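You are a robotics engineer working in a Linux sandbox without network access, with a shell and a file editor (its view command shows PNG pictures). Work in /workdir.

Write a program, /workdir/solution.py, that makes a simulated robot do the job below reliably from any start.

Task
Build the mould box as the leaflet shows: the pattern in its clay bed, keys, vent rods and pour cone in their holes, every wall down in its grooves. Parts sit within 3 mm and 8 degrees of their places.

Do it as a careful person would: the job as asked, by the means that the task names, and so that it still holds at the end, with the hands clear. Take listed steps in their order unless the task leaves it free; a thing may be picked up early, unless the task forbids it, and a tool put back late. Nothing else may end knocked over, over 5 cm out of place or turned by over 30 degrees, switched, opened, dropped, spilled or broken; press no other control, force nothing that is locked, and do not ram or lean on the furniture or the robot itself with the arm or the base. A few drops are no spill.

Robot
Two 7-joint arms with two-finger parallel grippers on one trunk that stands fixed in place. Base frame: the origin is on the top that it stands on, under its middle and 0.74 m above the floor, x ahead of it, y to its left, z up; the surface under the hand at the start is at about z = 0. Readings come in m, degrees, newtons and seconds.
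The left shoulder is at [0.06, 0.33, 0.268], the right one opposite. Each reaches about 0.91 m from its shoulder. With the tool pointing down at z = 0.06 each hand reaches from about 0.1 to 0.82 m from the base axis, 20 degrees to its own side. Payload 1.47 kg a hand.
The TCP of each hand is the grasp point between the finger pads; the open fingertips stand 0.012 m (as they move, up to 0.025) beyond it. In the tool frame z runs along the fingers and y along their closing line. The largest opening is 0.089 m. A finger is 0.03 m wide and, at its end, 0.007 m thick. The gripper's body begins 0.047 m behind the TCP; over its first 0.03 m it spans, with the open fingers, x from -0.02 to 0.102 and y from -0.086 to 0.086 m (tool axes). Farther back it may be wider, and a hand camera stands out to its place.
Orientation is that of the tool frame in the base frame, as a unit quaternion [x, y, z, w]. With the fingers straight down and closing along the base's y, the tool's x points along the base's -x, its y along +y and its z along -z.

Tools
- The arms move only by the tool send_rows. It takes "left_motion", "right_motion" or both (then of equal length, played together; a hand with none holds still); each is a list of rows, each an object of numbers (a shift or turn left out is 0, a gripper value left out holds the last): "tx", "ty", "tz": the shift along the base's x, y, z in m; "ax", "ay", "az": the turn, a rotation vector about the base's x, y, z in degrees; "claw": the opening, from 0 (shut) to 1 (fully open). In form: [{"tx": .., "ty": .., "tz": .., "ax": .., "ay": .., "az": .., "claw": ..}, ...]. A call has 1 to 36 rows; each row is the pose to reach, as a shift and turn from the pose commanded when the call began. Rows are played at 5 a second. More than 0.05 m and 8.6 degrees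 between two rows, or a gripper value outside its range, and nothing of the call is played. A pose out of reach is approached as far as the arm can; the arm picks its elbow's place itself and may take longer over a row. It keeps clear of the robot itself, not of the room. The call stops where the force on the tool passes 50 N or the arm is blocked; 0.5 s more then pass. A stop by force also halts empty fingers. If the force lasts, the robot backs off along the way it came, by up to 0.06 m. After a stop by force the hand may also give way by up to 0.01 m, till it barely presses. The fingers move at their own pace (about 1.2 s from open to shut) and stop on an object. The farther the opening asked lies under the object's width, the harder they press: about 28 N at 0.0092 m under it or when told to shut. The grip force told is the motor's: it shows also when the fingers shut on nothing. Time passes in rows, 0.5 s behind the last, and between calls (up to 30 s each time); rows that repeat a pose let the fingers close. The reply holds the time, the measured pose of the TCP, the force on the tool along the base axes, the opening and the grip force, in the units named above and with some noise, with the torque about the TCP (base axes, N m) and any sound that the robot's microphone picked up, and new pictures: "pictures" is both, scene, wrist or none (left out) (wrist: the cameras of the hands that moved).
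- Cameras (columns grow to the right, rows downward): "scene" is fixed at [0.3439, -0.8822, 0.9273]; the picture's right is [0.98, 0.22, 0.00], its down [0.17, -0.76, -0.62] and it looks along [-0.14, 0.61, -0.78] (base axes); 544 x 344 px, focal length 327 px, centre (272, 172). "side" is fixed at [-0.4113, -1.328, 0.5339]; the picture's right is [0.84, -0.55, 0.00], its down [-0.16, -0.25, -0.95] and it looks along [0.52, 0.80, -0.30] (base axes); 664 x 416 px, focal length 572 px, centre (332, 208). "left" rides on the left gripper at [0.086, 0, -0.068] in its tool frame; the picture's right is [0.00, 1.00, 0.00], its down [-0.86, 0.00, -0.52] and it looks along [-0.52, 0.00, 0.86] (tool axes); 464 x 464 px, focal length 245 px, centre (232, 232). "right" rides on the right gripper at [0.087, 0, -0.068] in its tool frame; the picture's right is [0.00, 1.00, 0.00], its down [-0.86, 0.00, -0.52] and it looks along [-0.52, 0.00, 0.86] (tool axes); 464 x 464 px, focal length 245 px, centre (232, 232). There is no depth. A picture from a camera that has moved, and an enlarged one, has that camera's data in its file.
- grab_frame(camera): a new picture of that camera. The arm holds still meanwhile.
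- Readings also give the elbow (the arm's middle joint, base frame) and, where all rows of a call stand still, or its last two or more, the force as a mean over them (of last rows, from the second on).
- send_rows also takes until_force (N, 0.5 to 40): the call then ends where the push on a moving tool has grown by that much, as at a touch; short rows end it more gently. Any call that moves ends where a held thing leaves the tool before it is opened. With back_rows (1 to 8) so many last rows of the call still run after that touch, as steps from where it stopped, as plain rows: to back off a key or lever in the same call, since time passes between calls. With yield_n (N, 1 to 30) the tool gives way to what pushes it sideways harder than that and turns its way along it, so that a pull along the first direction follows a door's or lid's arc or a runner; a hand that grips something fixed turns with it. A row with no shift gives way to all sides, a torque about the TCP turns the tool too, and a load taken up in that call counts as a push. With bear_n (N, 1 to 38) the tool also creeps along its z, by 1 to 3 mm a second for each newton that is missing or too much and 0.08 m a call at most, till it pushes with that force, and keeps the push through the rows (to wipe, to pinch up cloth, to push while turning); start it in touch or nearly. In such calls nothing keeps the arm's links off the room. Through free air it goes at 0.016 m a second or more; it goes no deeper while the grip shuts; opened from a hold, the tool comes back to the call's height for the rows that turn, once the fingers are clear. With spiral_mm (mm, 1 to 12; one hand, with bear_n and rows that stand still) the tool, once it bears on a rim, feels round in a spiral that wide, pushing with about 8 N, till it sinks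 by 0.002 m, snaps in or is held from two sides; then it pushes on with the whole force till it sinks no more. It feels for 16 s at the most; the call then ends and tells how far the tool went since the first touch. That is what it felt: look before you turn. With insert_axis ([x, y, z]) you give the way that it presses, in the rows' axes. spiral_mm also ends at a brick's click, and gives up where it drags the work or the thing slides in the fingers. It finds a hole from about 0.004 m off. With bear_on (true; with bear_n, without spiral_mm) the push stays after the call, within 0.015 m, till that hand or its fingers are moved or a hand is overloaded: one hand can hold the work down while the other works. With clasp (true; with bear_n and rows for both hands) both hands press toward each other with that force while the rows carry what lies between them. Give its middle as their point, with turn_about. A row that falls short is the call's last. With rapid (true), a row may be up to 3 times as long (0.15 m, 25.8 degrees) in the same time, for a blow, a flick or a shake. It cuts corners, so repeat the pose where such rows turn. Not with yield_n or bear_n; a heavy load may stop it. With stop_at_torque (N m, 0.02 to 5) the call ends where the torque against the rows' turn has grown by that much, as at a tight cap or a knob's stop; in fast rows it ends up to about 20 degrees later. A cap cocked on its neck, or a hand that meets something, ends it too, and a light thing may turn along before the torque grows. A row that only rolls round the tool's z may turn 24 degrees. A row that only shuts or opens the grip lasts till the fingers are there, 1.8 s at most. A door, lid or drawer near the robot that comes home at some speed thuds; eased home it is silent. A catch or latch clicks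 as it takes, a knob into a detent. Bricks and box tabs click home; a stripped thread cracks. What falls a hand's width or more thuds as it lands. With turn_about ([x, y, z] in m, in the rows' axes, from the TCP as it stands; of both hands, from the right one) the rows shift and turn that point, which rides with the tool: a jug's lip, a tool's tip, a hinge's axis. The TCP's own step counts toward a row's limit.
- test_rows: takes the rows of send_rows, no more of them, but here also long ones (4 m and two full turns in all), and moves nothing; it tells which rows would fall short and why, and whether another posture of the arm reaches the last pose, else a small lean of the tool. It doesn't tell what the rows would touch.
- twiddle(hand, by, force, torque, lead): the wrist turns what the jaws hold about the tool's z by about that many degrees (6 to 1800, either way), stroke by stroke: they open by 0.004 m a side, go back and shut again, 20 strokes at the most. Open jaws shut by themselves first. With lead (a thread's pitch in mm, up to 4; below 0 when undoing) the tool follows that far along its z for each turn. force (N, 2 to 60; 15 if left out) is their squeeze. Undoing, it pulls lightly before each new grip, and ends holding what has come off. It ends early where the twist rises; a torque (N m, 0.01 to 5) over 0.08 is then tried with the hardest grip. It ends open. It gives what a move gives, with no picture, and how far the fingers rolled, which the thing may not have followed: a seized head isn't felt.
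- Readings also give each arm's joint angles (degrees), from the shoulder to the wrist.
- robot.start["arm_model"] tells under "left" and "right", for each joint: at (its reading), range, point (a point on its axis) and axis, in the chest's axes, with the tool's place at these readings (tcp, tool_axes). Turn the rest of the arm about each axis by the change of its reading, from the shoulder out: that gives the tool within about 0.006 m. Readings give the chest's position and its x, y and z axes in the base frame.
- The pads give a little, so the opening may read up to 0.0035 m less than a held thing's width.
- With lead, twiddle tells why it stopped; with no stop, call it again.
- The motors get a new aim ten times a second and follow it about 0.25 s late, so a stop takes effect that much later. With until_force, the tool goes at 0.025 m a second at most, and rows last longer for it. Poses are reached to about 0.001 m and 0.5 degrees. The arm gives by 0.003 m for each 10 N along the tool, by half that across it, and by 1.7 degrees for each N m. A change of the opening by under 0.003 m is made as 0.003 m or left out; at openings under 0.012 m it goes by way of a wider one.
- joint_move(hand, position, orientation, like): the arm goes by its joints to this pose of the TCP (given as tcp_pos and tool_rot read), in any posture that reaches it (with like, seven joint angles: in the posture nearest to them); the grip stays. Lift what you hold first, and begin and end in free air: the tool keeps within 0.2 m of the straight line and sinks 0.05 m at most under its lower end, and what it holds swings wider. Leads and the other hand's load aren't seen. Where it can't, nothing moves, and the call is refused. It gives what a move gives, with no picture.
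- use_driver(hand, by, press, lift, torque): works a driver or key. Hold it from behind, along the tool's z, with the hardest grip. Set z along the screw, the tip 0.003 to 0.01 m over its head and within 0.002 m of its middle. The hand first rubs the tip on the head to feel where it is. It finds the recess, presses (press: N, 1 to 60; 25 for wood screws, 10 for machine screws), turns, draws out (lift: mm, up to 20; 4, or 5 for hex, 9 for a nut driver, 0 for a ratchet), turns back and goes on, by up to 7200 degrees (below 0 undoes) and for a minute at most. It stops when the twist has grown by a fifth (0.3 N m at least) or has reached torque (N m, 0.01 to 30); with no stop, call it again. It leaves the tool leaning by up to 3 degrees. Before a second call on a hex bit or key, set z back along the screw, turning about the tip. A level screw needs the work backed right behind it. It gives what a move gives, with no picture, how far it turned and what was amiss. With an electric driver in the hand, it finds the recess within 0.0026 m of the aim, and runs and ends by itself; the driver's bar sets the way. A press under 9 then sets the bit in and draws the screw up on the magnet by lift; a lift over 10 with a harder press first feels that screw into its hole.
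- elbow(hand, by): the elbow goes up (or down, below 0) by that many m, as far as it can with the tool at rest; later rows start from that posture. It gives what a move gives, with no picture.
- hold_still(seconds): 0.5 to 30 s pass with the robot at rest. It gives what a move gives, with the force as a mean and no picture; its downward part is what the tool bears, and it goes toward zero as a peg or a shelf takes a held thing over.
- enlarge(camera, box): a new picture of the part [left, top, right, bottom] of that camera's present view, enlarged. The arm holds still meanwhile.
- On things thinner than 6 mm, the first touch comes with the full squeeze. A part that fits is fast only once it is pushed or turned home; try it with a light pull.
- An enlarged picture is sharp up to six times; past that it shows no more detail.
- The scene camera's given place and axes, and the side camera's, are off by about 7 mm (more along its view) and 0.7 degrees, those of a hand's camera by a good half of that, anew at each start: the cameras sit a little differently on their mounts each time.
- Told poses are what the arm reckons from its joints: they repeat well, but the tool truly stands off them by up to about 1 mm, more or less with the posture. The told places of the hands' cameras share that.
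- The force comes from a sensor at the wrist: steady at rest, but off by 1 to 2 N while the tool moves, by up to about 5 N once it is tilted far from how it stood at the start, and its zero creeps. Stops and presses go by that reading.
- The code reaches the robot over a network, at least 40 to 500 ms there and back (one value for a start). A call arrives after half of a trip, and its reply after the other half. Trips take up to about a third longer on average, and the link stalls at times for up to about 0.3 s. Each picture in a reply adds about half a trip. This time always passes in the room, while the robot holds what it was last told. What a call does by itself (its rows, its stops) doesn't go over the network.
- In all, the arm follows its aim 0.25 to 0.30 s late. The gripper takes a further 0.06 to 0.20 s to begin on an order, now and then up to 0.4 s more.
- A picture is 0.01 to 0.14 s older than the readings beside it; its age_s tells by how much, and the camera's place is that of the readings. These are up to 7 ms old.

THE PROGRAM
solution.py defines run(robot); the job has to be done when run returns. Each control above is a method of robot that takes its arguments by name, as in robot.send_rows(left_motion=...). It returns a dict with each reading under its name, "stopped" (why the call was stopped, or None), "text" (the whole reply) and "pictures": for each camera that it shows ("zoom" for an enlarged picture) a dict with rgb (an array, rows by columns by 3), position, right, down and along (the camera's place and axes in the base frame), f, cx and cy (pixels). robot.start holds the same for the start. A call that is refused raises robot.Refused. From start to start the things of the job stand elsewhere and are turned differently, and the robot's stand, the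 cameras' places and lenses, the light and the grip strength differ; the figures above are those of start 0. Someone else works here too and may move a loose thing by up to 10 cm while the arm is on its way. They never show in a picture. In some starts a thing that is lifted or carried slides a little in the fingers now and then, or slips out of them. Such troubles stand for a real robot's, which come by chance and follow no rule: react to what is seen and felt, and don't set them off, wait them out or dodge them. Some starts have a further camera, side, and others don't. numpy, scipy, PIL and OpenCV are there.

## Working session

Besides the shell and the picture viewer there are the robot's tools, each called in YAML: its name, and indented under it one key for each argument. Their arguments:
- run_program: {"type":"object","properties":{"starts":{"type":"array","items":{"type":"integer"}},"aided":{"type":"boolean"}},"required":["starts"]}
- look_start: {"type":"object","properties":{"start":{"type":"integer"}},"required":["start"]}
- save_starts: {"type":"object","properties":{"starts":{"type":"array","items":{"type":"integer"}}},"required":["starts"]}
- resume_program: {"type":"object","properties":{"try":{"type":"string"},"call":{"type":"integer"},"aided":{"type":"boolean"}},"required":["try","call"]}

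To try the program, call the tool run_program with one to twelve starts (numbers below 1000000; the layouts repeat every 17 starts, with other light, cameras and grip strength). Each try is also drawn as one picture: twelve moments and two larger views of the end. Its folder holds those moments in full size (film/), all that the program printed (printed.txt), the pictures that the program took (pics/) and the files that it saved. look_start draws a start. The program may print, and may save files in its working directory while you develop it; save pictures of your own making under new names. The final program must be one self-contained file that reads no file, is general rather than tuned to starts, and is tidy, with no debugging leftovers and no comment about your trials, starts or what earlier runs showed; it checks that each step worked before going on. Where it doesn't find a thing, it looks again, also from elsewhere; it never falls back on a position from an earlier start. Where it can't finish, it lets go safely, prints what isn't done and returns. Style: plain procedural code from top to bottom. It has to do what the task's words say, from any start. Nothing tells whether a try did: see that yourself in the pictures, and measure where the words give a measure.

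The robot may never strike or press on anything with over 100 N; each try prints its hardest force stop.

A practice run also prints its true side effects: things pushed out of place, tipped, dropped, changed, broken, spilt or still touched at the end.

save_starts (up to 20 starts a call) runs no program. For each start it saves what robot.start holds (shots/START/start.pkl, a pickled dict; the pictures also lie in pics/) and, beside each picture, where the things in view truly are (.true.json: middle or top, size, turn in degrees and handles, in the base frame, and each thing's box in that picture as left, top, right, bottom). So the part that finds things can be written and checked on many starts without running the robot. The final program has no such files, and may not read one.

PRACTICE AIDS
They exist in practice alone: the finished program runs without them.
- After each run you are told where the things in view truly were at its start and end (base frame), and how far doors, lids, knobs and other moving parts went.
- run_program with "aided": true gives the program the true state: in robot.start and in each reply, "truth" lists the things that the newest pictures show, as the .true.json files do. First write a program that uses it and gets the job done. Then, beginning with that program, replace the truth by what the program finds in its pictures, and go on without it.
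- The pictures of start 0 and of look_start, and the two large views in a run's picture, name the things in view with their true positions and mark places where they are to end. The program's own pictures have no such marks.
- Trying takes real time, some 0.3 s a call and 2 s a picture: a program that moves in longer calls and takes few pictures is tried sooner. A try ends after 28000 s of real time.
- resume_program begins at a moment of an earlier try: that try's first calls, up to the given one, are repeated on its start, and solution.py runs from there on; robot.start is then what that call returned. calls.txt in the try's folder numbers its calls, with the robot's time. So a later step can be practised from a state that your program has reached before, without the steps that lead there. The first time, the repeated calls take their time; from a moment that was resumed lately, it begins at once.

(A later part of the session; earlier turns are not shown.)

run_program:
  starts: [34,35,36,37,38,39,40,41,42,43,44,45]
  aided: true

```text
start 34: the program ran to its end; ended at 852 s after 546 calls; force stops 0; side effects: none; picture: runs/015_start34/film.png
truly, at the start (base frame, m): moulding board middle [0.277, -0.216, 0.026], turned -41.0 degrees; small bottle pattern middle [0.39, -0.444, 0.028], turned -174.0 degrees; mould key middle [0.452, -0.451, 0.015], turned -174.0 degrees; mould key middle [0.395, -0.601, 0.015], turned -19.0 degrees; mould key middle [0.02, -0.433, 0.015], turned -48.0 degrees; mould key middle [0.168, -0.527, 0.015], turned 87.0 degrees; vent rod middle [0.296, -0.41, 0.036], turned -90.0 degrees; vent rod middle [0.296, -0.455, 0.036], turned -90.0 degrees; pour cone middle [0.132, -0.439, 0.029], turned 47.0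 degrees; corner post middle [0.37, 0.265, 0.044], turned 113.0 degrees; corner post middle [0.397, 0.171, 0.044], turned -152.0 degrees; corner post middle [0.461, 0.138, 0.044], turned 91.0 degrees; corner post middle [0.387, 0.077, 0.044], turned 9.0 degrees; short box wall middle [0.113, 0.085, 0.042], turned -113.0 degrees; short box wall middle [0.148, 0.07, 0.042], turned -113.0 degrees; long box wall middle [0.183, 0.055, 0.042], turned -113.0 degrees
truly, at the end (base frame, m): moulding board middle [0.277, -0.216, 0.026], turned -41.0 degrees; small bottle pattern middle [0.276, -0.215, 0.051], turned -130.0 degrees; mould key middle [0.331, -0.215, 0.055], turned -169.0 degrees; mould key middle [0.273, -0.16, 0.055], turned 77.0 degrees; mould key middle [0.221, -0.22, 0.055], turned 106.0 degrees; mould key middle [0.284, -0.269, 0.055], turned -163.0 degrees; vent rod middle [0.231, -0.154, 0.068], turned -55.0 degrees; vent rod middle [0.208, -0.182, 0.068], turned 20.0 degrees; pour cone middle [0.333, -0.264, 0.069], turned 126.0 degrees; corner post middle [0.161, -0.198, 0.054], turned -41.0 degrees; corner post middle [0.241, -0.104, 0.054], turned -131.0 degrees; corner post middle [0.393, -0.234, 0.054], turned 140.0 degrees; corner post middle [0.313, -0.328, 0.054], turned 49.0 degrees; short box wall middle [0.353, -0.281, 0.06], turned -131.0 degrees; short box wall middle [0.201, -0.15, 0.06], turned -131.0 degrees; long box wall middle [0.238, -0.263, 0.06], turned 139.0 degrees
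check: a post does not sit right; looking again
post: there is no way to grip the post; looking again
post: there is no way to grip the post; looking again
ABORTED (dev)
calls 546 t 851 cpu 78 {'study key': 1, 'doubt': 1, 'trouble': 3, 'study post': 2}

start 35: the program ran to its end; ended at 1022 s after 534 calls; force stops 0; side effects: none; picture: runs/015_start35/film.png
truly, at the start (base frame, m): moulding board middle [0.356, -0.043, 0.026], turned -88.0 degrees; small bottle pattern middle [0.395, -0.326, 0.028], turned 165.0 degrees; mould key middle [0.312, -0.393, 0.007], turned -111.0 degrees; mould key middle [0.427, -0.472, 0.015], turned -70.0 degrees; mould key middle [0.379, -0.204, 0.015], turned -146.0 degrees; mould key middle [0.149, -0.136, 0.015], turned 155.0 degrees; vent rod middle [0.291, -0.295, 0.036], turned -103.0 degrees; vent rod middle [0.281, -0.339, 0.036], turned -103.0 degrees; pour cone middle [0.346, -0.443, 0.029], turned -175.0 degrees; corner post middle [0.514, 0.248, 0.044], turned 0.0 degrees; corner post middle [0.225, 0.008, 0.044], turned 93.0 degrees; corner post middle [0.354, 0.397, 0.044], turned -159.0 degrees; corner post middle [0.571, 0.332, 0.044], turned 93.0 degrees; short box wall middle [0.187, 0.232, 0.042], turned -68.0 degrees; short box wall middle [0.222, 0.246, 0.042], turned -68.0 degrees; long box wall middle [0.257, 0.261, 0.042], turned -68.0 degrees
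truly, at the end (base frame, m): moulding board middle [0.356, -0.043, 0.026], turned -88.0 degrees; small bottle pattern middle [0.356, -0.041, 0.051], turned -178.0 degrees; mould key middle [0.395, -0.002, 0.055], turned -40.0 degrees; mould key middle [0.316, -0.004, 0.055], turned -54.0 degrees; mould key middle [0.393, -0.081, 0.055], turned 171.0 degrees; mould key middle [0.322, -0.084, 0.055], turned 96.0 degrees; vent rod middle [0.336, 0.032, 0.068], turned -87.0 degrees; vent rod middle [0.373, 0.033, 0.068], turned -132.0 degrees; pour cone middle [0.358, -0.117, 0.069], turned -130.0 degrees; corner post middle [0.292, 0.056, 0.054], turned -88.0 degrees; corner post middle [0.297, -0.145, 0.054], turned 2.0 degrees; corner post middle [0.422, -0.141, 0.054], turned 92.0 degrees; corner post middle [0.416, 0.06, 0.054], turned -178.0 degrees; short box wall middle [0.359, -0.143, 0.06], turned 1.0 degrees; short box wall middle [0.354, 0.057, 0.06], turned 2.0 degrees; long box wall middle [0.295, -0.045, 0.06], turned -89.0 degrees
long wall: the long wall does not go in; looking again
The mould box is built.
calls 534 t 1021 cpu 55 {'study key': 2, 'down': 3, 'spiral long wall': 3, 'again': 3, 'trouble': 1}

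start 36: the program ran to its end; ended at 1002 s after 585 calls; force stops 0; side effects: none; picture: runs/015_start36/film.png
truly, at the start (base frame, m): moulding board middle [0.228, -0.142, 0.026], turned -3.0 degrees; small bottle pattern middle [0.341, -0.458, 0.028], turned -166.0 degrees; mould key middle [0.297, -0.586, 0.015], turned -93.0 degrees; mould key middle [0.257, -0.31, 0.015], turned 176.0 degrees; mould key middle [0.43, -0.187, 0.015], turned -180.0 degrees; mould key middle [0.346, -0.318, 0.015], turned 71.0 degrees; vent rod middle [0.212, -0.387, 0.036], turned -78.0 degrees; vent rod middle [0.222, -0.431, 0.036], turned -78.0 degrees; pour cone middle [0.038, -0.436, 0.029], turned -87.0 degrees; corner post middle [0.087, 0.056, 0.044], turned -134.0 degrees; corner post middle [0.397, -0.134, 0.044], turned -98.0 degrees; corner post middle [0.407, 0.017, 0.044], turned -50.0 degrees; corner post middle [0.42, 0.244, 0.044], turned 5.0 degrees; short box wall middle [0.203, 0.142, 0.042], turned -111.0 degrees; short box wall middle [0.239, 0.128, 0.042], turned -111.0 degrees; long box wall middle [0.274, 0.115, 0.042], turned -111.0 degrees
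truly, at the end (base frame, m): moulding board middle [0.228, -0.142, 0.026], turned -3.0 degrees; small bottle pattern middle [0.227, -0.142, 0.051], turned 86.0 degrees; mould key middle [0.186, -0.18, 0.055], turned 120.0 degrees; mould key middle [0.271, -0.108, 0.055], turned -98.0 degrees; mould key middle [0.266, -0.18, 0.055], turned -33.0 degrees; mould key middle [0.191, -0.099, 0.055], turned 158.0 degrees; vent rod middle [0.153, -0.156, 0.068], turned -51.0 degrees; vent rod middle [0.154, -0.12, 0.068], turned -80.0 degrees; pour cone middle [0.302, -0.146, 0.069], turned 59.0 degrees; corner post middle [0.132, -0.074, 0.054], turned -94.0 degrees; corner post middle [0.332, -0.086, 0.054], turned 176.0 degrees; corner post middle [0.325, -0.21, 0.054], turned 87.0 degrees; corner post middle [0.125, -0.198, 0.054], turned -2.0 degrees; short box wall middle [0.129, -0.136, 0.06], turned 86.0 degrees; short box wall middle [0.328, -0.147, 0.06], turned -93.0 degrees; long box wall middle [0.226, -0.204, 0.06], turned 176.0 degrees
cone: the cone is not to be seen; looking again
The mould box is built.
calls 585 t 1002 cpu 71 {'study key': 3, 'down': 3, 'trouble': 1, 'proud': 1, 'spiral post': 1}

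start 37: the program ran to its end; ended at 661 s after 436 calls; force stops 0; side effects: none; picture: runs/015_start37/film.png
truly, at the start (base frame, m): moulding board middle [0.337, -0.175, 0.026], turned -88.0 degrees; small bottle pattern middle [0.433, -0.383, 0.028], turned -171.0 degrees; mould key middle [0.203, -0.293, 0.015], turned 95.0 degrees; mould key middle [0.484, -0.154, 0.015], turned -25.0 degrees; mould key middle [0.133, -0.4, 0.015], turned -53.0 degrees; mould key middle [0.431, -0.523, 0.015], turned -83.0 degrees; vent rod middle [0.346, -0.36, 0.036], turned -90.0 degrees; vent rod middle [0.346, -0.405, 0.036], turned -90.0 degrees; pour cone middle [0.512, -0.361, 0.029], turned 115.0 degrees; corner post middle [0.513, -0.104, 0.044], turned -58.0 degrees; corner post middle [0.127, -0.122, 0.044], turned 88.0 degrees; corner post middle [0.462, 0.227, 0.044], turned 175.0 degrees; corner post middle [0.52, -0.026, 0.044], turned 102.0 degrees; short box wall middle [0.205, 0.114, 0.042], turned -115.0 degrees; short box wall middle [0.24, 0.098, 0.042], turned -115.0 degrees; long box wall middle [0.274, 0.082, 0.042], turned -115.0 degrees
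truly, at the end (base frame, m): moulding board middle [0.337, -0.175, 0.026], turned -88.0 degrees; small bottle pattern middle [0.337, -0.174, 0.051], turned -178.0 degrees; mould key middle [0.302, -0.216, 0.055], turned 142.0 degrees; mould key middle [0.374, -0.214, 0.055], turned -113.0 degrees; mould key middle [0.376, -0.134, 0.055], turned -111.0 degrees; mould key middle [0.296, -0.136, 0.055], turned -52.0 degrees; vent rod middle [0.317, -0.101, 0.068], turned -58.0 degrees; vent rod middle [0.353, -0.099, 0.068], turned -103.0 degrees; pour cone middle [0.34, -0.249, 0.069], turned 161.0 degrees; corner post middle [0.272, -0.077, 0.054], turned -88.0 degrees; corner post middle [0.402, -0.274, 0.054], turned 92.0 degrees; corner post middle [0.278, -0.277, 0.054], turned 2.0 degrees; corner post middle [0.396, -0.074, 0.054], turned -178.0 degrees; short box wall middle [0.341, -0.275, 0.06], turned -178.0 degrees; short box wall middle [0.335, -0.076, 0.06], turned 2.0 degrees; long box wall middle [0.399, -0.174, 0.06], turned -88.0 degrees
The mould box is built.
calls 436 t 661 cpu 45 {'down': 1}

start 38: the program ran to its end; ended at 542 s after 345 calls; force stops 0; side effects: none; picture: runs/015_start38/film.png
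truly, at the start (base frame, m): moulding board middle [0.343, -0.118, 0.026], turned -105.0 degrees; small bottle pattern middle [0.479, -0.357, 0.028], turned 163.0 degrees; mould key middle [0.415, -0.462, 0.015], turned 35.0 degrees; mould key middle [0.5, -0.136, 0.015], turned 154.0 degrees; mould key middle [0.383, -0.421, 0.015], turned -37.0 degrees; mould key middle [0.184, -0.224, 0.015], turned 149.0 degrees; vent rod middle [0.346, -0.31, 0.036], turned -90.0 degrees; vent rod middle [0.346, -0.355, 0.036], turned -90.0 degrees; pour cone middle [0.27, -0.523, 0.029], turned -159.0 degrees; corner post middle [0.609, 0.275, 0.044], turned 16.0 degrees; corner post middle [0.424, 0.311, 0.044], turned -91.0 degrees; corner post middle [0.317, 0.094, 0.044], turned -174.0 degrees; corner post middle [0.488, 0.292, 0.044], turned -176.0 degrees; short box wall middle [0.276, 0.228, 0.042], turned -92.0 degrees; short box wall middle [0.314, 0.227, 0.042], turned -92.0 degrees; long box wall middle [0.352, 0.225, 0.042], turned -92.0 degrees
truly, at the end (base frame, m): moulding board middle [0.343, -0.12, 0.026], turned -105.0 degrees; small bottle pattern middle [0.344, -0.121, 0.062], turned 123.0 degrees; mould key middle [0.392, -0.092, 0.055], turned 36.0 degrees; mould key middle [0.367, -0.168, 0.055], turned 109.0 degrees; mould key middle [0.392, -0.33, 0.008], turned 7.0 degrees; mould key middle [0.298, -0.149, 0.055], turned 119.0 degrees; vent rod middle [0.346, -0.31, 0.036], turned -90.0 degrees; vent rod middle [0.346, -0.355, 0.036], turned -90.0 degrees; pour cone middle [0.27, -0.523, 0.029], turned -159.0 degrees; corner post middle [0.609, 0.275, 0.044], turned 16.0 degrees; corner post middle [0.424, 0.311, 0.044], turned -91.0 degrees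; corner post middle [0.317, 0.094, 0.044], turned -174.0 degrees; corner post middle [0.488, 0.292, 0.044], turned -176.0 degrees; short box wall middle [0.276, 0.228, 0.042], turned -92.0 degrees; short box wall middle [0.314, 0.227, 0.042], turned -92.0 degrees; long box wall middle [0.352, 0.225, 0.042], turned -92.0 degrees
pattern: the pattern is not in its place; looking again
key: the fingers missed the key; looking again
key: there is no way to grip the key; looking again
ABORTED (dev)
calls 345 t 542 cpu 72 {'spiral pattern': 3, 'doubt': 2, 'trouble': 3, 'proud': 2, 'study key': 1}

start 39: the program ran to its end; ended at 729 s after 448 calls; force stops 0; side effects: none; picture: runs/015_start39/film.png
truly, at the start (base frame, m): moulding board middle [0.334, 0.12, 0.026], turned 75.0 degrees; small bottle pattern middle [0.314, -0.17, 0.028], turned -156.0 degrees; mould key middle [0.488, -0.009, 0.015], turned -4.0 degrees; mould key middle [0.118, 0.032, 0.015], turned -136.0 degrees; mould key middle [0.385, -0.07, 0.015], turned -122.0 degrees; mould key middle [0.463, -0.071, 0.015], turned 50.0 degrees; vent rod middle [0.212, -0.123, 0.036], turned -126.0 degrees; vent rod middle [0.185, -0.159, 0.036], turned -126.0 degrees; pour cone middle [0.186, -0.314, 0.029], turned 88.0 degrees; corner post middle [0.589, 0.357, 0.044], turned -37.0 degrees; corner post middle [0.4, 0.395, 0.044], turned 21.0 degrees; corner post middle [0.471, 0.446, 0.044], turned 170.0 degrees; corner post middle [0.413, 0.328, 0.044], turned -95.0 degrees; short box wall middle [0.229, 0.381, 0.042], turned -73.0 degrees; short box wall middle [0.265, 0.392, 0.042], turned -73.0 degrees; long box wall middle [0.302, 0.403, 0.042], turned -73.0 degrees
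truly, at the end (base frame, m): moulding board middle [0.334, 0.12, 0.026], turned 75.0 degrees; small bottle pattern middle [0.333, 0.119, 0.051], turned -15.0 degrees; mould key middle [0.309, 0.167, 0.055], turned 42.0 degrees; mould key middle [0.285, 0.091, 0.055], turned -76.0 degrees; mould key middle [0.379, 0.148, 0.055], turned -92.0 degrees; mould key middle [0.362, 0.071, 0.055], turned 80.0 degrees; vent rod middle [0.332, 0.042, 0.068], turned -173.0 degrees; vent rod middle [0.297, 0.052, 0.068], turned -53.0 degrees; pour cone middle [0.353, 0.191, 0.069], turned -122.0 degrees; corner post middle [0.248, 0.039, 0.054], turned -15.0 degrees; corner post middle [0.368, 0.006, 0.054], turned 75.0 degrees; corner post middle [0.42, 0.2, 0.054], turned 165.0 degrees; corner post middle [0.3, 0.232, 0.054], turned -105.0 degrees; short box wall middle [0.309, 0.023, 0.06], turned -15.0 degrees; short box wall middle [0.36, 0.216, 0.06], turned 165.0 degrees; long box wall middle [0.274, 0.135, 0.06], turned -105.0 degrees
short wall: the left arm was stopped in row 5 (left hand): the held thing left the tool; the commanded pose is now the measured one; looking again
The mould box is built.
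calls 448 t 729 cpu 50 {'spiral post': 1, 'trouble': 1}

start 40: the program ran to its end; ended at 530 s after 377 calls; force stops 0; side effects: none; picture: runs/015_start40/film.png
truly, at the start (base frame, m): moulding board middle [0.333, -0.038, 0.026], turned -101.0 degrees; small bottle pattern middle [0.401, -0.303, 0.028], turned 160.0 degrees; mould key middle [0.551, -0.335, 0.015], turned 139.0 degrees; mould key middle [0.467, -0.471, 0.015], turned -49.0 degrees; mould key middle [0.319, -0.495, 0.015], turned -131.0 degrees; mould key middle [0.117, -0.416, 0.015], turned -68.0 degrees; vent rod middle [0.299, -0.244, 0.036], turned -99.0 degrees; vent rod middle [0.292, -0.288, 0.036], turned -99.0 degrees; pour cone middle [0.521, -0.08, 0.029], turned -157.0 degrees; corner post middle [0.413, 0.291, 0.044], turned -5.0 degrees; corner post middle [0.644, 0.278, 0.044], turned -49.0 degrees; corner post middle [0.418, 0.223, 0.044], turned -53.0 degrees; corner post middle [0.441, 0.168, 0.044], turned 62.0 degrees; short box wall middle [0.154, 0.22, 0.042], turned -72.0 degrees; short box wall middle [0.191, 0.231, 0.042], turned -72.0 degrees; long box wall middle [0.227, 0.243, 0.042], turned -72.0 degrees
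truly, at the end (base frame, m): moulding board middle [0.333, -0.038, 0.026], turned -101.0 degrees; small bottle pattern middle [0.333, -0.037, 0.051], turned 169.0 degrees; mould key middle [0.361, -0.084, 0.055], turned 128.0 degrees; mould key middle [0.38, -0.006, 0.055], turned -45.0 degrees; mould key middle [0.301, 0.009, 0.055], turned -112.0 degrees; mould key middle [0.29, -0.071, 0.055], turned 24.0 degrees; vent rod middle [0.364, 0.032, 0.068], turned 27.0 degrees; vent rod middle [0.329, 0.039, 0.068], turned -81.0 degrees; pour cone middle [0.319, -0.111, 0.069], turned -153.0 degrees; corner post middle [0.413, 0.049, 0.054], turned 169.0 degrees; corner post middle [0.253, -0.126, 0.054], turned -11.0 degrees; corner post middle [0.291, 0.072, 0.054], turned -101.0 degrees; corner post middle [0.375, -0.149, 0.054], turned 79.0 degrees; short box wall middle [0.315, -0.137, 0.06], turned -11.0 degrees; short box wall middle [0.353, 0.06, 0.06], turned -11.0 degrees; long box wall middle [0.395, -0.051, 0.06], turned -101.0 degrees
The mould box is built.
calls 377 t 530 cpu 41 {'study key': 1}

start 41: the program ran to its end; ended at 753 s after 477 calls; force stops 0; side effects: none; picture: runs/015_start41/film.png
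truly, at the start (base frame, m): moulding board middle [0.351, -0.134, 0.026], turned 169.0 degrees; small bottle pattern middle [0.382, -0.33, 0.028], turned -158.0 degrees; mould key middle [0.145, -0.194, 0.015], turned -45.0 degrees; mould key middle [0.432, -0.427, 0.015], turned -106.0 degrees; mould key middle [0.478, -0.327, 0.015], turned -109.0 degrees; mould key middle [0.176, -0.268, 0.015], turned -140.0 degrees; vent rod middle [0.296, -0.31, 0.036], turned -90.0 degrees; vent rod middle [0.296, -0.355, 0.036], turned -90.0 degrees; pour cone middle [0.24, -0.523, 0.029], turned 30.0 degrees; corner post middle [0.526, 0.304, 0.044], turned 149.0 degrees; corner post middle [0.102, 0.068, 0.044], turned -75.0 degrees; corner post middle [0.398, 0.023, 0.044], turned -138.0 degrees; corner post middle [0.466, 0.125, 0.044], turned 35.0 degrees; short box wall middle [0.212, 0.147, 0.042], turned -89.0 degrees; short box wall middle [0.25, 0.148, 0.042], turned -89.0 degrees; long box wall middle [0.288, 0.149, 0.042], turned -89.0 degrees
truly, at the end (base frame, m): moulding board middle [0.351, -0.134, 0.026], turned 169.0 degrees; small bottle pattern middle [0.352, -0.134, 0.051], turned 80.0 degrees; mould key middle [0.305, -0.163, 0.055], turned -70.0 degrees; mould key middle [0.398, -0.103, 0.055], turned -12.0 degrees; mould key middle [0.319, -0.091, 0.055], turned 0.0 degrees; mould key middle [0.383, -0.181, 0.055], turned -91.0 degrees; vent rod middle [0.421, -0.166, 0.068], turned -41.0 degrees; vent rod middle [0.428, -0.13, 0.068], turned 19.0 degrees; pour cone middle [0.278, -0.121, 0.069], turned 124.0 degrees; corner post middle [0.241, -0.177, 0.054], turned -12.0 degrees; corner post middle [0.264, -0.054, 0.054], turned -101.0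 degrees; corner post middle [0.461, -0.091, 0.054], turned 169.0 degrees; corner post middle [0.438, -0.214, 0.054], turned 79.0 degrees; short box wall middle [0.252, -0.115, 0.06], turned -101.0 degrees; short box wall middle [0.449, -0.152, 0.06], turned -100.0 degrees; long box wall middle [0.34, -0.195, 0.06], turned -11.0 degrees
long wall: the long wall does not go in; looking again
The mould box is built.
calls 477 t 753 cpu 52 {'doubt': 1, 'spiral long wall': 3, 'again': 3, 'trouble': 1, 'down': 1}

start 42: the program ran to its end; ended at 449 s after 265 calls; force stops 0; side effects: mb pattern is still touched; picture: runs/015_start42/film.png
truly, at the start (base frame, m): moulding board middle [0.343, 0.071, 0.026], turned -79.0 degrees; small bottle pattern middle [0.497, -0.205, 0.028], turned -179.0 degrees; mould key middle [0.237, -0.21, 0.015], turned 81.0 degrees; mould key middle [0.109, -0.189, 0.015], turned -104.0 degrees; mould key middle [0.214, -0.099, 0.015], turned 173.0 degrees; mould key middle [0.198, -0.192, 0.015], turned -127.0 degrees; vent rod middle [0.362, -0.154, 0.036], turned -92.0 degrees; vent rod middle [0.361, -0.199, 0.036], turned -92.0 degrees; pour cone middle [0.239, -0.413, 0.029], turned 57.0 degrees; corner post middle [0.389, 0.47, 0.044], turned 153.0 degrees; corner post middle [0.508, 0.083, 0.044], turned -98.0 degrees; corner post middle [0.659, 0.333, 0.044], turned 17.0 degrees; corner post middle [0.487, 0.264, 0.044], turned -89.0 degrees; short box wall middle [0.186, 0.312, 0.042], turned -67.0 degrees; short box wall middle [0.221, 0.327, 0.042], turned -67.0 degrees; long box wall middle [0.255, 0.342, 0.042], turned -67.0 degrees
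truly, at the end (base frame, m): moulding board middle [0.343, 0.071, 0.026], turned -79.0 degrees; small bottle pattern middle [0.343, 0.072, 0.062], turned 52.0 degrees; mould key middle [0.237, -0.21, 0.015], turned 81.0 degrees; mould key middle [0.109, -0.189, 0.015], turned -104.0 degrees; mould key middle [0.214, -0.099, 0.015], turned 173.0 degrees; mould key middle [0.198, -0.192, 0.015], turned -127.0 degrees; vent rod middle [0.362, -0.154, 0.036], turned -92.0 degrees; vent rod middle [0.361, -0.199, 0.036], turned -92.0 degrees; pour cone middle [0.239, -0.413, 0.029], turned 57.0 degrees; corner post middle [0.389, 0.47, 0.044], turned 153.0 degrees; corner post middle [0.508, 0.083, 0.044], turned -98.0 degrees; corner post middle [0.659, 0.333, 0.044], turned 17.0 degrees; corner post middle [0.487, 0.264, 0.044], turned -89.0 degrees; short box wall middle [0.186, 0.312, 0.042], turned -67.0 degrees; short box wall middle [0.221, 0.327, 0.042], turned -67.0 degrees; long box wall middle [0.255, 0.342, 0.042], turned -67.0 degrees
pattern: the right arm was stopped in row 4 (right hand): the held thing left the tool; the commanded pose is now the measured one; looking again
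pattern: the pattern is not in its place; looking again
pattern: the left arm fell short; looking again
ABORTED (dev)
calls 265 t 449 cpu 75 {'trouble': 3, 'spiral pattern': 2, 'doubt': 1, 'study pattern': 1, 'again': 1}

start 43: the program ran to its end; ended at 599 s after 369 calls; force stops 0; side effects: none; picture: runs/015_start43/film.png
truly, at the start (base frame, m): moulding board middle [0.352, -0.061, 0.026], turned -87.0 degrees; small bottle pattern middle [0.457, -0.282, 0.028], turned -157.0 degrees; mould key middle [0.285, 0.128, 0.015], turned -44.0 degrees; mould key middle [0.229, -0.186, 0.015], turned -13.0 degrees; mould key middle [0.126, -0.209, 0.015], turned 140.0 degrees; mould key middle [0.172, -0.185, 0.015], turned -98.0 degrees; vent rod middle [0.328, -0.292, 0.036], turned -89.0 degrees; vent rod middle [0.329, -0.337, 0.036], turned -89.0 degrees; pour cone middle [0.383, -0.254, 0.029], turned -169.0 degrees; corner post middle [0.358, 0.12, 0.044], turned 145.0 degrees; corner post middle [0.496, 0.04, 0.044], turned -85.0 degrees; corner post middle [0.59, 0.254, 0.044], turned 44.0 degrees; corner post middle [0.609, 0.173, 0.044], turned 19.0 degrees; short box wall middle [0.317, 0.216, 0.042], turned -58.0 degrees; short box wall middle [0.349, 0.236, 0.042], turned -58.0 degrees; long box wall middle [0.381, 0.257, 0.042], turned -58.0 degrees
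truly, at the end (base frame, m): moulding board middle [0.352, -0.061, 0.026], turned -87.0 degrees; small bottle pattern middle [0.352, -0.059, 0.051], turned -177.0 degrees; mould key middle [0.39, -0.019, 0.055], turned 4.0 degrees; mould key middle [0.391, -0.098, 0.055], turned -56.0 degrees; mould key middle [0.31, -0.023, 0.055], turned 83.0 degrees; mould key middle [0.319, -0.103, 0.055], turned -110.0 degrees; vent rod middle [0.331, 0.014, 0.068], turned -72.0 degrees; vent rod middle [0.366, 0.016, 0.068], turned -116.0 degrees; pour cone middle [0.357, -0.135, 0.069], turned -151.0 degrees; corner post middle [0.409, 0.042, 0.054], turned -177.0 degrees; corner post middle [0.296, -0.164, 0.054], turned 3.0 degrees; corner post middle [0.285, 0.036, 0.054], turned -87.0 degrees; corner post middle [0.42, -0.157, 0.054], turned 93.0 degrees; short box wall middle [0.348, 0.039, 0.06], turned 3.0 degrees; short box wall middle [0.358, -0.161, 0.06], turned 3.0 degrees; long box wall middle [0.415, -0.058, 0.06], turned -87.0 degrees
The mould box is built.
calls 369 t 599 cpu 40 {'doubt': 1}

start 44: the program ran to its end; ended at 1082 s after 647 calls; force stops 0; side effects: none; picture: runs/015_start44/film.png
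truly, at the start (base frame, m): moulding board middle [0.358, -0.219, 0.026], turned 92.0 degrees; small bottle pattern middle [0.489, -0.442, 0.028], turned -165.0 degrees; mould key middle [0.233, -0.347, 0.015], turned 28.0 degrees; mould key middle [0.426, -0.447, 0.015], turned 178.0 degrees; mould key middle [0.401, -0.511, 0.015], turned 95.0 degrees; mould key middle [0.491, -0.271, 0.015], turned -92.0 degrees; vent rod middle [0.341, -0.407, 0.036], turned -95.0 degrees; vent rod middle [0.337, -0.452, 0.036], turned -95.0 degrees; pour cone middle [0.197, -0.162, 0.029], turned 77.0 degrees; corner post middle [0.465, 0.198, 0.044], turned -97.0 degrees; corner post middle [0.293, -0.012, 0.044], turned 168.0 degrees; corner post middle [0.505, -0.194, 0.044], turned -172.0 degrees; corner post middle [0.564, 0.179, 0.044], turned -173.0 degrees; short box wall middle [0.39, 0.043, 0.042], turned -83.0 degrees; short box wall middle [0.427, 0.048, 0.042], turned -83.0 degrees; long box wall middle [0.465, 0.052, 0.042], turned -83.0 degrees
truly, at the end (base frame, m): moulding board middle [0.358, -0.219, 0.026], turned 92.0 degrees; small bottle pattern middle [0.358, -0.22, 0.051], turned -179.0 degrees; mould key middle [0.321, -0.181, 0.055], turned 63.0 degrees; mould key middle [0.4, -0.258, 0.055], turned -166.0 degrees; mould key middle [0.32, -0.26, 0.055], turned -39.0 degrees; mould key middle [0.393, -0.178, 0.055], turned -120.0 degrees; vent rod middle [0.379, -0.293, 0.068], turned -48.0 degrees; vent rod middle [0.342, -0.294, 0.068], turned -99.0 degrees; pour cone middle [0.355, -0.145, 0.069], turned 64.0 degrees; corner post middle [0.292, -0.121, 0.054], turned -88.0 degrees; corner post middle [0.424, -0.317, 0.054], turned 92.0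 degrees; corner post middle [0.417, -0.117, 0.054], turned -178.0 degrees; corner post middle [0.3, -0.321, 0.054], turned 1.0 degrees; short box wall middle [0.363, -0.319, 0.06], turned -178.0 degrees; short box wall middle [0.355, -0.118, 0.06], turned -178.0 degrees; long box wall middle [0.296, -0.221, 0.06], turned -88.0 degrees
pattern: the right arm was stopped in row 1 (right hand): the held thing left the tool; the commanded pose is now the measured one; looking again
post: the left arm fell short; looking again
check: a rod does not sit right; looking again
ABORTED (dev)
calls 647 t 1082 cpu 85 {'trouble': 3, 'study key': 3, 'down': 3, 'proud': 2}

start 45: the program ran to its end; ended at 863 s after 590 calls; force stops 0; side effects: none; picture: runs/015_start45/film.png
truly, at the start (base frame, m): moulding board middle [0.276, 0.11, 0.026], turned 3.0 degrees; small bottle pattern middle [0.468, -0.185, 0.028], turned -155.0 degrees; mould key middle [0.197, -0.176, 0.015], turned -144.0 degrees; mould key middle [0.137, -0.207, 0.015], turned 160.0 degrees; mould key middle [0.156, -0.132, 0.015], turned 130.0 degrees; mould key middle [0.191, -0.23, 0.015], turned 23.0 degrees; vent rod middle [0.357, -0.175, 0.036], turned -85.0 degrees; vent rod middle [0.362, -0.22, 0.036], turned -85.0 degrees; pour cone middle [0.39, -0.074, 0.029], turned 178.0 degrees; corner post middle [0.516, 0.025, 0.044], turned 152.0 degrees; corner post middle [0.462, 0.394, 0.044], turned -57.0 degrees; corner post middle [0.543, 0.343, 0.044], turned -6.0 degrees; corner post middle [0.57, 0.401, 0.044], turned -79.0 degrees; short box wall middle [0.266, 0.314, 0.042], turned -86.0 degrees; short box wall middle [0.304, 0.317, 0.042], turned -86.0 degrees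; long box wall middle [0.342, 0.319, 0.042], turned -86.0 degrees
truly, at the end (base frame, m): moulding board middle [0.276, 0.11, 0.026], turned 3.0 degrees; small bottle pattern middle [0.275, 0.11, 0.051], turned -87.0 degrees; mould key middle [0.314, 0.148, 0.055], turned -96.0 degrees; mould key middle [0.239, 0.069, 0.055], turned -166.0 degrees; mould key middle [0.318, 0.076, 0.055], turned 117.0 degrees; mould key middle [0.234, 0.148, 0.055], turned -78.0 degrees; vent rod middle [0.2, 0.125, 0.068], turned -120.0 degrees; vent rod middle [0.203, 0.089, 0.068], turned -73.0 degrees; pour cone middle [0.35, 0.113, 0.069], turned -178.0 degrees; corner post middle [0.374, 0.177, 0.054], turned -177.0 degrees; corner post middle [0.38, 0.053, 0.054], turned 93.0 degrees; corner post middle [0.173, 0.167, 0.054], turned -86.0 degrees; corner post middle [0.18, 0.043, 0.054], turned 3.0 degrees; short box wall middle [0.176, 0.104, 0.06], turned -87.0 degrees; short box wall middle [0.377, 0.114, 0.06], turned -88.0 degrees; long box wall middle [0.275, 0.172, 0.06], turned 3.0 degrees
post: the left arm was stopped in row 1 (left hand): the held thing left the tool; the commanded pose is now the measured one; looking again
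post: the left arm was stopped in row 1 (left hand): the held thing left the tool; the commanded pose is now the measured one; looking again
check: a rod does not sit right; looking again
ABORTED (dev)
calls 590 t 862 cpu 68 {'trouble': 3, 'proud': 4, 'study post': 1}
```

```bash
cd /workdir; sed -n '/survey/,$p' runs/015_start38/dev.txt | cut -c1-230 | head -32
```

```text
[66 t87] survey 16 filled 0 cpu 25
[70 t118] plan pattern right cost 5.0 [0.42, -2.38, 0.04, 69.3, 0.0] -> [0.36, 37.97, 0.07, 37.09, 0.0]  play 12 cpu 25
[72 t122] check [-0.3, -0.2, 0.0] [0.0, -0.0, 0.0] q 0.92 true-est [0.9, -0.1, 0.0] tilt 90
[76 t128] gripped 0.04 26.4 [-0.0, -0.2, -0.2] [0.0, -0.0, 0.0]
[80 t133] held [0.0, -0.0, -0.6] [0.0, -0.1, 0.0] q 0.66 true-est [0.1, -0.2, 0.0] tilt 90
[80 t133] board [0.3, -0.5, 0.0] [0.0, 0.0, 0.0] q 0.85
[82 t136] put pattern short 6.9 [-0.5, -1.9, 14.9] [0.0, -0.0, -0.2] [-0.4, -2.4, 2.2] 
   !! 83 stopped in row 10 (right hand): it sank and bears again, or is held from two sides; the commanded pose is now the measured one [] [0.3441, -0.1088, 0.0806]
[83 t150] spiral pattern short 3.7 [-1.6, -1.1, 11.7] [0.3, -0.3, 0.8] [0.3, 0.0, 0.8] t: 150.3
[94 t165] inspect pattern [-0.2, -0.1, 10.0] [0.0, -0.1, 0.0] q 0.47 true-est [-1.0, -0.5, 0.5] tilt 100
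[94 t165] doubt {'filled': False}
[94 t165] trouble {'text': 'pattern: the pattern is not in its place'}
[140 t211] locate {'scores': [0.85, 0.85, 0.07, 0.03]}
[159 t243] stations {}
[159 t243] board [0.1, 0.2, 0.0] [0.0, 0.0, 0.0] q 0.85
[159 t243] inspect pattern [-0.1, -0.2, 12.5] [0.1, -0.1, 0.0] q 0.51 true-est [-1.0, -0.6, -2.0] tilt 100
[159 t243] proud {'kind': 'pattern'}
[159 t243] wall {'kind': 'long wall', 'at': [0.352, 0.224], 'score': 0.91}
[159 t243] wall {'kind': 'long wall', 'at': [0.389, 0.223], 'score': 0.95}
[159 t243] wall {'kind': 'short wall', 'at': [0.314, 0.225], 'score': 0.95}
[159 t243] wall {'kind': 'short wall', 'at': [0.276, 0.226], 'score': 0.83}
[159 t243] survey 16 filled 0 cpu 46
   odd pattern [0.343, -0.117, 0.064] axis [-0.26, -0.97, 0.0] true-est [-0.9, -0.6, -2.1] tilt 100
[162 t268] plan pattern right cost 2.3 [0.36, 37.91, 0.08, 37.22, 0.0] -> [0.36, 37.92, 0.07, 37.21, 0.0]  play 12 cpu 46
[164 t273] check [-0.3, -1.1, -0.0] [0.0, 0.0, -0.6] q 0.54 true-est [-0.1, 0.3, -2.1] tilt 100
[168 t279] gripped 0.04 26.9 [-0.2, -0.4, 0.1] [-0.2, -0.1, -0.1]
[172 t282] held [-0.6, 0.0, 0.1] [0.0, 0.0, -0.0] q 0.29 true-est [0.7, 0.3, -2.4] tilt 100
[172 t282] board [0.2, -0.1, 0.0] [0.0, 0.0, 0.1] q 0.99
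[174 t285] put pattern short 4.8 [-0.1, 0.3, 13.1] [0.0, 0.2, -0.2] [-0.4, 0.0, 0.6] 
[175 t303] spiral pattern short -0.5 [-1.2, -1.3, 7.8] [0.6, 0.4, -0.2] [-2.3, -1.1, 5.6] t: 302.6
[178 t306] inspect pattern [0.6, -0.1, 2.2] [0.0, -0.0, -0.0] q 0.51 true-est [-1.8, -0.6, 8.2] tilt 100
[180 t306] plan key right cost 0.9 [0.48, 23.79, 0.04, 6.21, 0.0] -> [0.35, 28.05, 0.08, -42.83, 0.0]  play 12 cpu 47
```

```bash
cd /workdir && sed -n '/survey/,$p' runs/015_start42/dev.txt | grep -v -E "wall|locate|stations" | cut -c1-200 | head -30; grep -B4 '!!.*left the tool' runs/015_start{39,44,45}/dev.txt -h | cut -c1-190
```

```text
[66 t90] survey 16 filled 0 cpu 26
[69 t119] plan pattern right cost 5.6 [0.46, 17.17, 0.04, 67.31, 0.0] -> [0.5, 55.74, 0.07, 45.1, 0.0]  play 12 cpu 26
[71 t125] check [0.7, -0.7, 0.0] [0.0, -0.0, -0.1] q 0.92 true-est [-0.1, 0.5, 0.0] tilt 90
[75 t131] gripped 0.0399 26.7 [-0.0, 0.0, 0.0] [0.1, 0.1, 0.0]
   !! 76 stopped in row 4 (right hand): the held thing left the tool; the commanded pose is now the measured one [] [0.498, -0.1956, 0.0747]
[76 t133] trouble {'text': 'pattern: the right arm was stopped in row 4 (right hand): the held thing left the tool; the commanded pose is now the measured one'}
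[141 t216] board [0.3, -0.2, 0.0] [0.0, 0.0, -0.0] q 0.94
[141 t216] survey 16 filled 0 cpu 49
[144 t242] plan pattern right cost 5.6 [0.46, 16.62, 0.04, 67.06, 0.0] -> [0.5, 55.74, 0.07, 45.05, 0.0]  play 12 cpu 49
[146 t248] check [1.3, -0.5, 0.0] [0.0, 0.0, -0.2] q 0.92 true-est [-0.1, 0.2, 0.0] tilt 90
[150 t254] gripped 0.0396 28.2 [0.5, 0.3, 0.1] [-0.1, -0.1, 0.2]
[154 t260] held [1.6, 0.0, -4.7] [0.0, 0.0, 0.0] q 0.46 true-est [-0.1, 2.3, 3.4] tilt 92
[154 t260] board [0.3, -0.7, 0.0] [0.0, 0.0, 0.1] q 0.99
[156 t264] put pattern short 5.1 [1.2, 0.7, 8.7] [0.3, -0.1, -0.3] [-0.1, 0.3, -0.6] 
   !! 157 stopped in row 10 (right hand): it sank and bears again, or is held from two sides; the commanded pose is now the measured one [] [0.3425, 0.083, 0.0815]
[157 t275] spiral pattern short 4.6 [0.8, 3.2, 8.2] [0.2, 0.8, 1.0] [-0.2, -0.5, 0.0] t: 274.6
[168 t290] inspect pattern [0.1, -0.0, 4.3] [0.0, 0.0, 0.1] q 0.47 true-est [-0.3, 4.0, 6.2] tilt 101
[168 t290] doubt {'filled': False}
[168 t290] trouble {'text': 'pattern: the pattern is not in its place'}
[233 t376] board [0.2, -0.1, 0.0] [0.0, 0.0, -0.0] q 0.84
[233 t376] inspect pattern [0.1, 0.1, 4.4] [0.0, 0.0, 0.1] q 0.47 true-est [-0.2, 3.3, 6.1] tilt 101
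[233 t376] survey 16 filled 0 cpu 73
   odd pattern [0.343, 0.076, 0.062] axis [0.17, -0.97, -0.19] true-est [0.3, 0.3, -0.1] tilt 101
[234 t376] test {'hand': 'left', 'end': [0.3662, -49.3453, 0.2, -102.6282, 0.0], 'rows': 30, 'why': "(row 24: the arm would meet the robot's body; short by 0.001 m and 68."}
[235 t376] test {'hand': 'left', 'end': [0.3957, -36.5232, 0.2, -115.4503, 0.0], 'rows': 30, 'why': "(row 24: the arm would meet the robot's body; short by 0.0 m and 62.0 "}
[236 t376] test {'hand': 'left', 'end': [0.3662, -49.3453, 0.28, -102.6282, 0.0], 'rows': 29, 'why': "(row 24: the arm would meet the robot's body; short by 0.001 m and 66."}
[237 t376] test {'hand': 'left', 'end': [0.3957, -36.5232, 0.28, -115.4503, 0.0], 'rows': 29, 'why': "(row 24: the arm would meet the robot's body; short by 0.0 m and 61.0 "}
[245 t407] study pattern ['pattern [0.344, 0.077, 0.066] axis [0.25, -0.97, -0.02] true-est [-1.1, -0.9, -4.2] tilt 101']
[247 t407] plan pattern left cost 2.0 [0.37, -40.87, 0.08, -34.82, -1.4] -> [0.37, -41.37, 0.07, -37.82, 0.0]  play 12 cpu 75
[249 t414] check [2.3, -0.5, 0.0] [0.0, 0.0, -3.0] q 0.76 true-est [-0.4, 0.3, -4.2] tilt 101
[295 t478] notches {'values': [2.15, 2.35, 0.08, 0.06]}
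[297 t478] plan short wall left cost 1.6 [0.21, 16.42, 0.08, -89.35, -0.0] -> [0.39, -51.11, 0.1, 36.15, -0.0]  play 12 cpu 34
[299 t482] check [-0.9, 1.7, 0.0] [0.0, 0.0, -0.1] q 0.97 true-est [-0.1, -0.4, 0.0] tilt 0
[303 t489] gripped 0.006 27.9 [-0.1, 0.1, -0.6] [-0.0, 0.0, -0.3]
   !! 305 stopped in row 5 (left hand): the held thing left the tool; the commanded pose is now the measured one [] [0.295, 0.3633, 0.2205]
--
[67 t108] survey 16 filled 0 cpu 25
[71 t140] plan pattern right cost 5.1 [0.44, -13.62, 0.04, -68.22, -0.0] -> [0.31, 18.43, 0.07, 73.32, 0.0]  play 12 cpu 26
[73 t145] check [0.3, 1.2, 0.0] [0.0, -0.0, -0.1] q 1.00 true-est [0.7, 0.0, -0.0] tilt 90
[77 t152] gripped 0.04 27.5 [-0.2, 0.1, 0.2] [0.1, 0.1, -0.1]
   !! 79 stopped in row 1 (right hand): the held thing left the tool; the commanded pose is now the measured one [] [0.4868, -0.4324, 0.0841]
--
[233 t353] plan post left cost 2.2 [0.41, 9.04, 0.08, -65.67, 0.0] -> [0.42, -41.04, 0.09, 133.96, 0.0]  play 12 cpu 32
[235 t355] check [-0.0, -0.1, 0.0] [0.0, 0.0, -0.5] q 0.96 true-est [-0.1, 0.1, -0.0] tilt 0
[235 t355] notches {'values': [2.19, 2.37, 0.04, 0.04]}
[239 t361] gripped 0.026 22.8 [-0.5, 0.6, -0.2] [-0.1, 0.3, 0.3]
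   !! 241 stopped in row 1 (left hand): the held thing left the tool; the commanded pose is now the measured one [] [0.4625, 0.3941, 0.1384]
--
[347 t500] plan post left cost 0.9 [0.41, 9.45, 0.08, 114.35, 0.0] -> [0.42, -40.95, 0.09, -46.08, 0.0]  play 12 cpu 45
[349 t507] check [0.5, -0.4, 0.0] [0.0, 0.0, -0.9] q 0.92 true-est [-0.5, 0.8, 0.0] tilt 0
[349 t507] notches {'values': [0.76, 2.06, 0.06, 0.05]}
[353 t513] gripped 0.026 22.7 [-0.0, 0.2, 0.1] [-0.1, -0.1, -0.1]
   !! 355 stopped in row 1 (left hand): the held thing left the tool; the commanded pose is now the measured one [] [0.4608, 0.3965, 0.1385]
```

```bash
cd /workdir && for s in 35 41; do grep -v -E "notches|inspect|locate|stations|'at'" runs/015_start$s/dev.txt | awk '/plan long/{c++} c>=1' | grep -v '!!' | cut -c1-170 | head -42 | awk -v s=$s '{print}' | sed -n '1,34p'; echo; done
```

```text
[389 t727] plan long wall left cost 1.2 [0.23, -24.77, 0.08, -43.21, 0.0] -> [0.54, -47.86, 0.1, -40.93, 0.0]  play 12 cpu 40
[391 t733] check [-0.7, 3.2, 0.0] [0.0, 0.0, -0.0] q 1.00 true-est [0.4, -0.7, 0.0] tilt 0
[393 t733] plan long wall left cost 1.2 [0.23, -24.11, 0.08, -43.88, 0.0] -> [0.54, -47.86, 0.1, -40.93, 0.0]  play 12 cpu 40
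[395 t736] check [-0.2, -0.0, 0.0] [0.0, 0.0, -0.0] q 1.00 true-est [0.5, -0.7, 0.0] tilt 0
[399 t744] gripped 0.006 27.8 [0.3, 0.3, 0.0] [0.0, -0.2, -0.1]
[403 t750] held [-0.4, -0.0, 2.2] [0.0, -0.3, -0.1] q 0.73 true-est [1.0, -2.5, -4.2] tilt 3
[403 t750] board [-0.6, -0.4, 0.0] [0.0, 0.0, 0.4] q 0.99
[405 t756] put long wall short 72.3 [1.1, -0.6, 72.3] [-0.4, -0.1, 0.1] [0.1, -0.1, -1.0] 
[406 t767] spiral long wall short 49.0 [-0.3, 6.8, 49.0] [-9.4, -0.4, -0.0] [-0.1, 1.0, 0.2] t: 767.4
[406 t767] again {}
[409 t769] held [0.0, 0.0, 1.6] [-0.0, -0.1, -0.2] q 0.43 true-est [-0.0, -7.0, -12.4] tilt 15
[409 t769] board [0.3, 0.6, 0.0] [0.0, 0.0, -0.3] q 0.97
[411 t775] put long wall short 62.3 [0.6, -0.3, 62.3] [-0.5, 0.2, 0.1] [0.3, -0.1, -0.9] 
[412 t785] spiral long wall short 51.2 [2.6, 1.4, 51.2] [-7.5, -0.3, -1.3] [0.1, 0.3, -0.2] t: 784.6
[412 t785] again {}
[415 t786] held [0.0, -0.3, -16.1] [-0.0, -0.0, -0.1] q 0.43 true-est [0.5, -8.5, 3.7] tilt 18
[415 t786] board [-0.2, -0.4, 0.0] [0.0, 0.0, 0.1] q 0.99
[417 t794] put long wall short 43.1 [1.0, -0.2, 43.1] [-0.6, 0.3, -0.1] [-0.1, -0.2, -1.0] 
[418 t802] spiral long wall short 34.7 [2.6, 0.3, 34.7] [-5.6, 0.1, -1.4] [0.2, 0.4, 0.1] t: 802.2
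[418 t802] again {}
[418 t802] trouble {'text': 'long wall: the long wall does not go in'}
[421 t806] held [0.0, -0.6, -33.7] [-0.1, -0.0, 0.1] q 0.33 true-est [4.3, -8.4, 36.3] tilt 20
[423 t811] down {'kind': 'long wall', 'short': 0.0198}
[490 t919] board [-0.0, 0.1, 0.0] [0.0, 0.0, 0.3] q 0.68
[490 t919] survey 2 filled 14 cpu 50
[492 t919] plan long wall left cost 1.9 [0.21, -20.8, 0.08, -47.27, 0.0] -> [0.44, -57.96, 0.1, -30.4, -0.0]  play 12 cpu 50
[494 t934] check [-0.7, 1.4, 0.0] [0.0, 0.0, -0.0] q 1.00 true-est [0.7, -0.8, 0.0] tilt 0
[498 t942] gripped 0.006 26.8 [-0.0, 0.3, -0.1] [0.0, -0.2, 0.0]
[502 t948] held [0.1, -0.1, -0.5] [0.0, -0.3, -0.0] q 0.79 true-est [0.2, -1.3, 0.2] tilt 0
[502 t948] board [-0.3, 1.2, 0.0] [0.0, 0.0, -0.5] q 0.93
[504 t957] put long wall short -0.2 [0.1, -0.3, -0.2] [-0.2, -0.1, -0.2] [-0.4, 0.2, 0.2] 
[509 t961] plan long wall left cost 1.6 [0.22, -7.96, 0.08, -60.1, 0.0] -> [0.5, -43.96, 0.1, -44.92, 0.0]  play 12 cpu 51
[511 t966] check [0.8, -0.6, 0.0] [0.0, 0.0, -0.0] q 1.00 true-est [3.3, -319.4, 18.0] tilt 0
[515 t975] gripped 0.006 27.3 [0.3, 0.2, 0.3] [0.1, 0.1, 0.1]

[330 t470] plan long wall left cost 0.6 [0.32, -34.41, 0.08, -54.15, 0.0] -> [0.5, -53.2, 0.1, 42.44, 0.0]  play 12 cpu 35
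[332 t476] check [0.1, 1.2, 0.0] [0.0, 0.0, -0.1] q 1.00 true-est [-37.5, -0.4, 0.0] tilt 0
[336 t482] gripped 0.0061 27.4 [0.3, 0.1, -0.2] [0.0, -0.2, -0.0]
[340 t487] held [-0.5, -0.1, 0.4] [0.0, -0.4, -0.2] q 0.94 true-est [-74.4, 223.7, -127.8] tilt 0
[340 t487] board [0.1, 0.3, 0.0] [0.0, 0.0, -0.2] q 0.96
[342 t495] put long wall short 0.1 [0.0, -0.8, 0.1] [0.1, -0.1, 0.0] [-0.5, -0.2, 0.4] 
[347 t498] test {'hand': 'left', 'end': [0.595, -62.0407, 0.0857, 51.0585, 0.0], 'rows': 36, 'why': '(row 28: joint 1 at its end (1 is at the shoulder); short by 0.031 m 
[350 t504] plan long wall right cost 2.4 [0.53, 64.5, 0.08, 26.95, 0.0] -> [0.31, 25.73, 0.1, -36.71, 0.0]  play 12 cpu 35
[353 t513] check [0.3, 0.2, 0.0] [0.0, 0.0, -0.2] q 0.70 true-est [0.1, 1.5, 0.0] tilt 0
[357 t520] gripped 0.0061 27.1 [0.3, 0.5, -0.4] [0.1, 0.2, 0.2]
[361 t525] held [0.4, 0.1, 0.1] [0.2, -0.2, -0.2] q 0.71 true-est [0.3, 0.1, 0.9] tilt 0
[361 t525] board [0.2, 0.4, 0.0] [0.0, 0.0, -0.2] q 0.50
[363 t531] put long wall short 39.0 [1.4, 0.1, 39.0] [0.2, 0.1, -0.3] [0.1, 0.2, -0.4] 
[364 t548] spiral long wall short 30.3 [0.1, 2.3, 30.3] [-0.2, 0.2, -0.5] [0.5, -3.1, 7.4] t: 548.0
[364 t548] again {}
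[367 t550] held [-0.0, 0.2, -0.3] [-0.1, 0.0, 0.0] q 0.29 true-est [-5.0, 1.8, 5.6] tilt 25
[367 t550] board [-0.1, -0.4, 0.0] [0.0, 0.0, 0.4] q 0.43
[369 t556] put long wall short 30.6 [1.7, 0.3, 30.6] [0.1, 0.1, 0.2] [-0.1, 0.1, 0.7] 
[370 t573] spiral long wall short 30.2 [1.2, -2.1, 30.2] [0.1, -0.3, 0.5] [1.9, 1.0, 6.5] t: 572.8
[370 t573] again {}
[373 t574] held [-0.0, -0.1, -0.2] [-0.1, 0.0, 0.1] q 0.31 true-est [-4.9, 1.7, 5.2] tilt 25
[373 t574] board [-0.1, 0.2, 0.0] [0.0, 0.0, 0.1] q 0.85
[375 t580] put long wall short 30.3 [0.5, 0.1, 30.3] [0.3, -0.2, 0.0] [-0.3, -0.2, 0.3] 
[376 t598] spiral long wall short 29.4 [2.4, -1.8, 29.4] [0.5, -0.5, 0.6] [0.8, 1.4, 6.0] t: 597.7
[376 t598] again {}
[376 t598] trouble {'text': 'long wall: the long wall does not go in'}
[379 t602] held [-0.0, 0.0, -0.0] [-0.1, 0.0, 0.0] q 0.29 true-est [0.0, -5.1, 5.7] tilt 25
[381 t605] down {'kind': 'long wall', 'short': 0.024}
[450 t692] board [0.2, 0.9, 0.0] [0.0, 0.0, 0.0] q 0.84
[450 t692] survey 1 filled 15 cpu 47
[452 t692] plan long wall left cost 1.7 [0.3, -40.06, 0.08, -48.93, -0.0] -> [0.59, -62.01, 0.1, 51.15, 0.0]  play 12 cpu 47
[454 t706] check [-0.2, 0.8, 0.0] [0.0, 0.0, 0.0] q 1.00 true-est [-0.4, 0.4, 0.0] tilt 0
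[458 t712] gripped 0.0061 27.3 [-0.3, 0.3, 0.0] [-0.2, -0.0, -0.1]
[462 t718] held [-0.6, -0.2, 0.2] [0.0, -0.3, -0.2] q 0.96 true-est [-0.0, 0.6, -0.2] tilt 0
```

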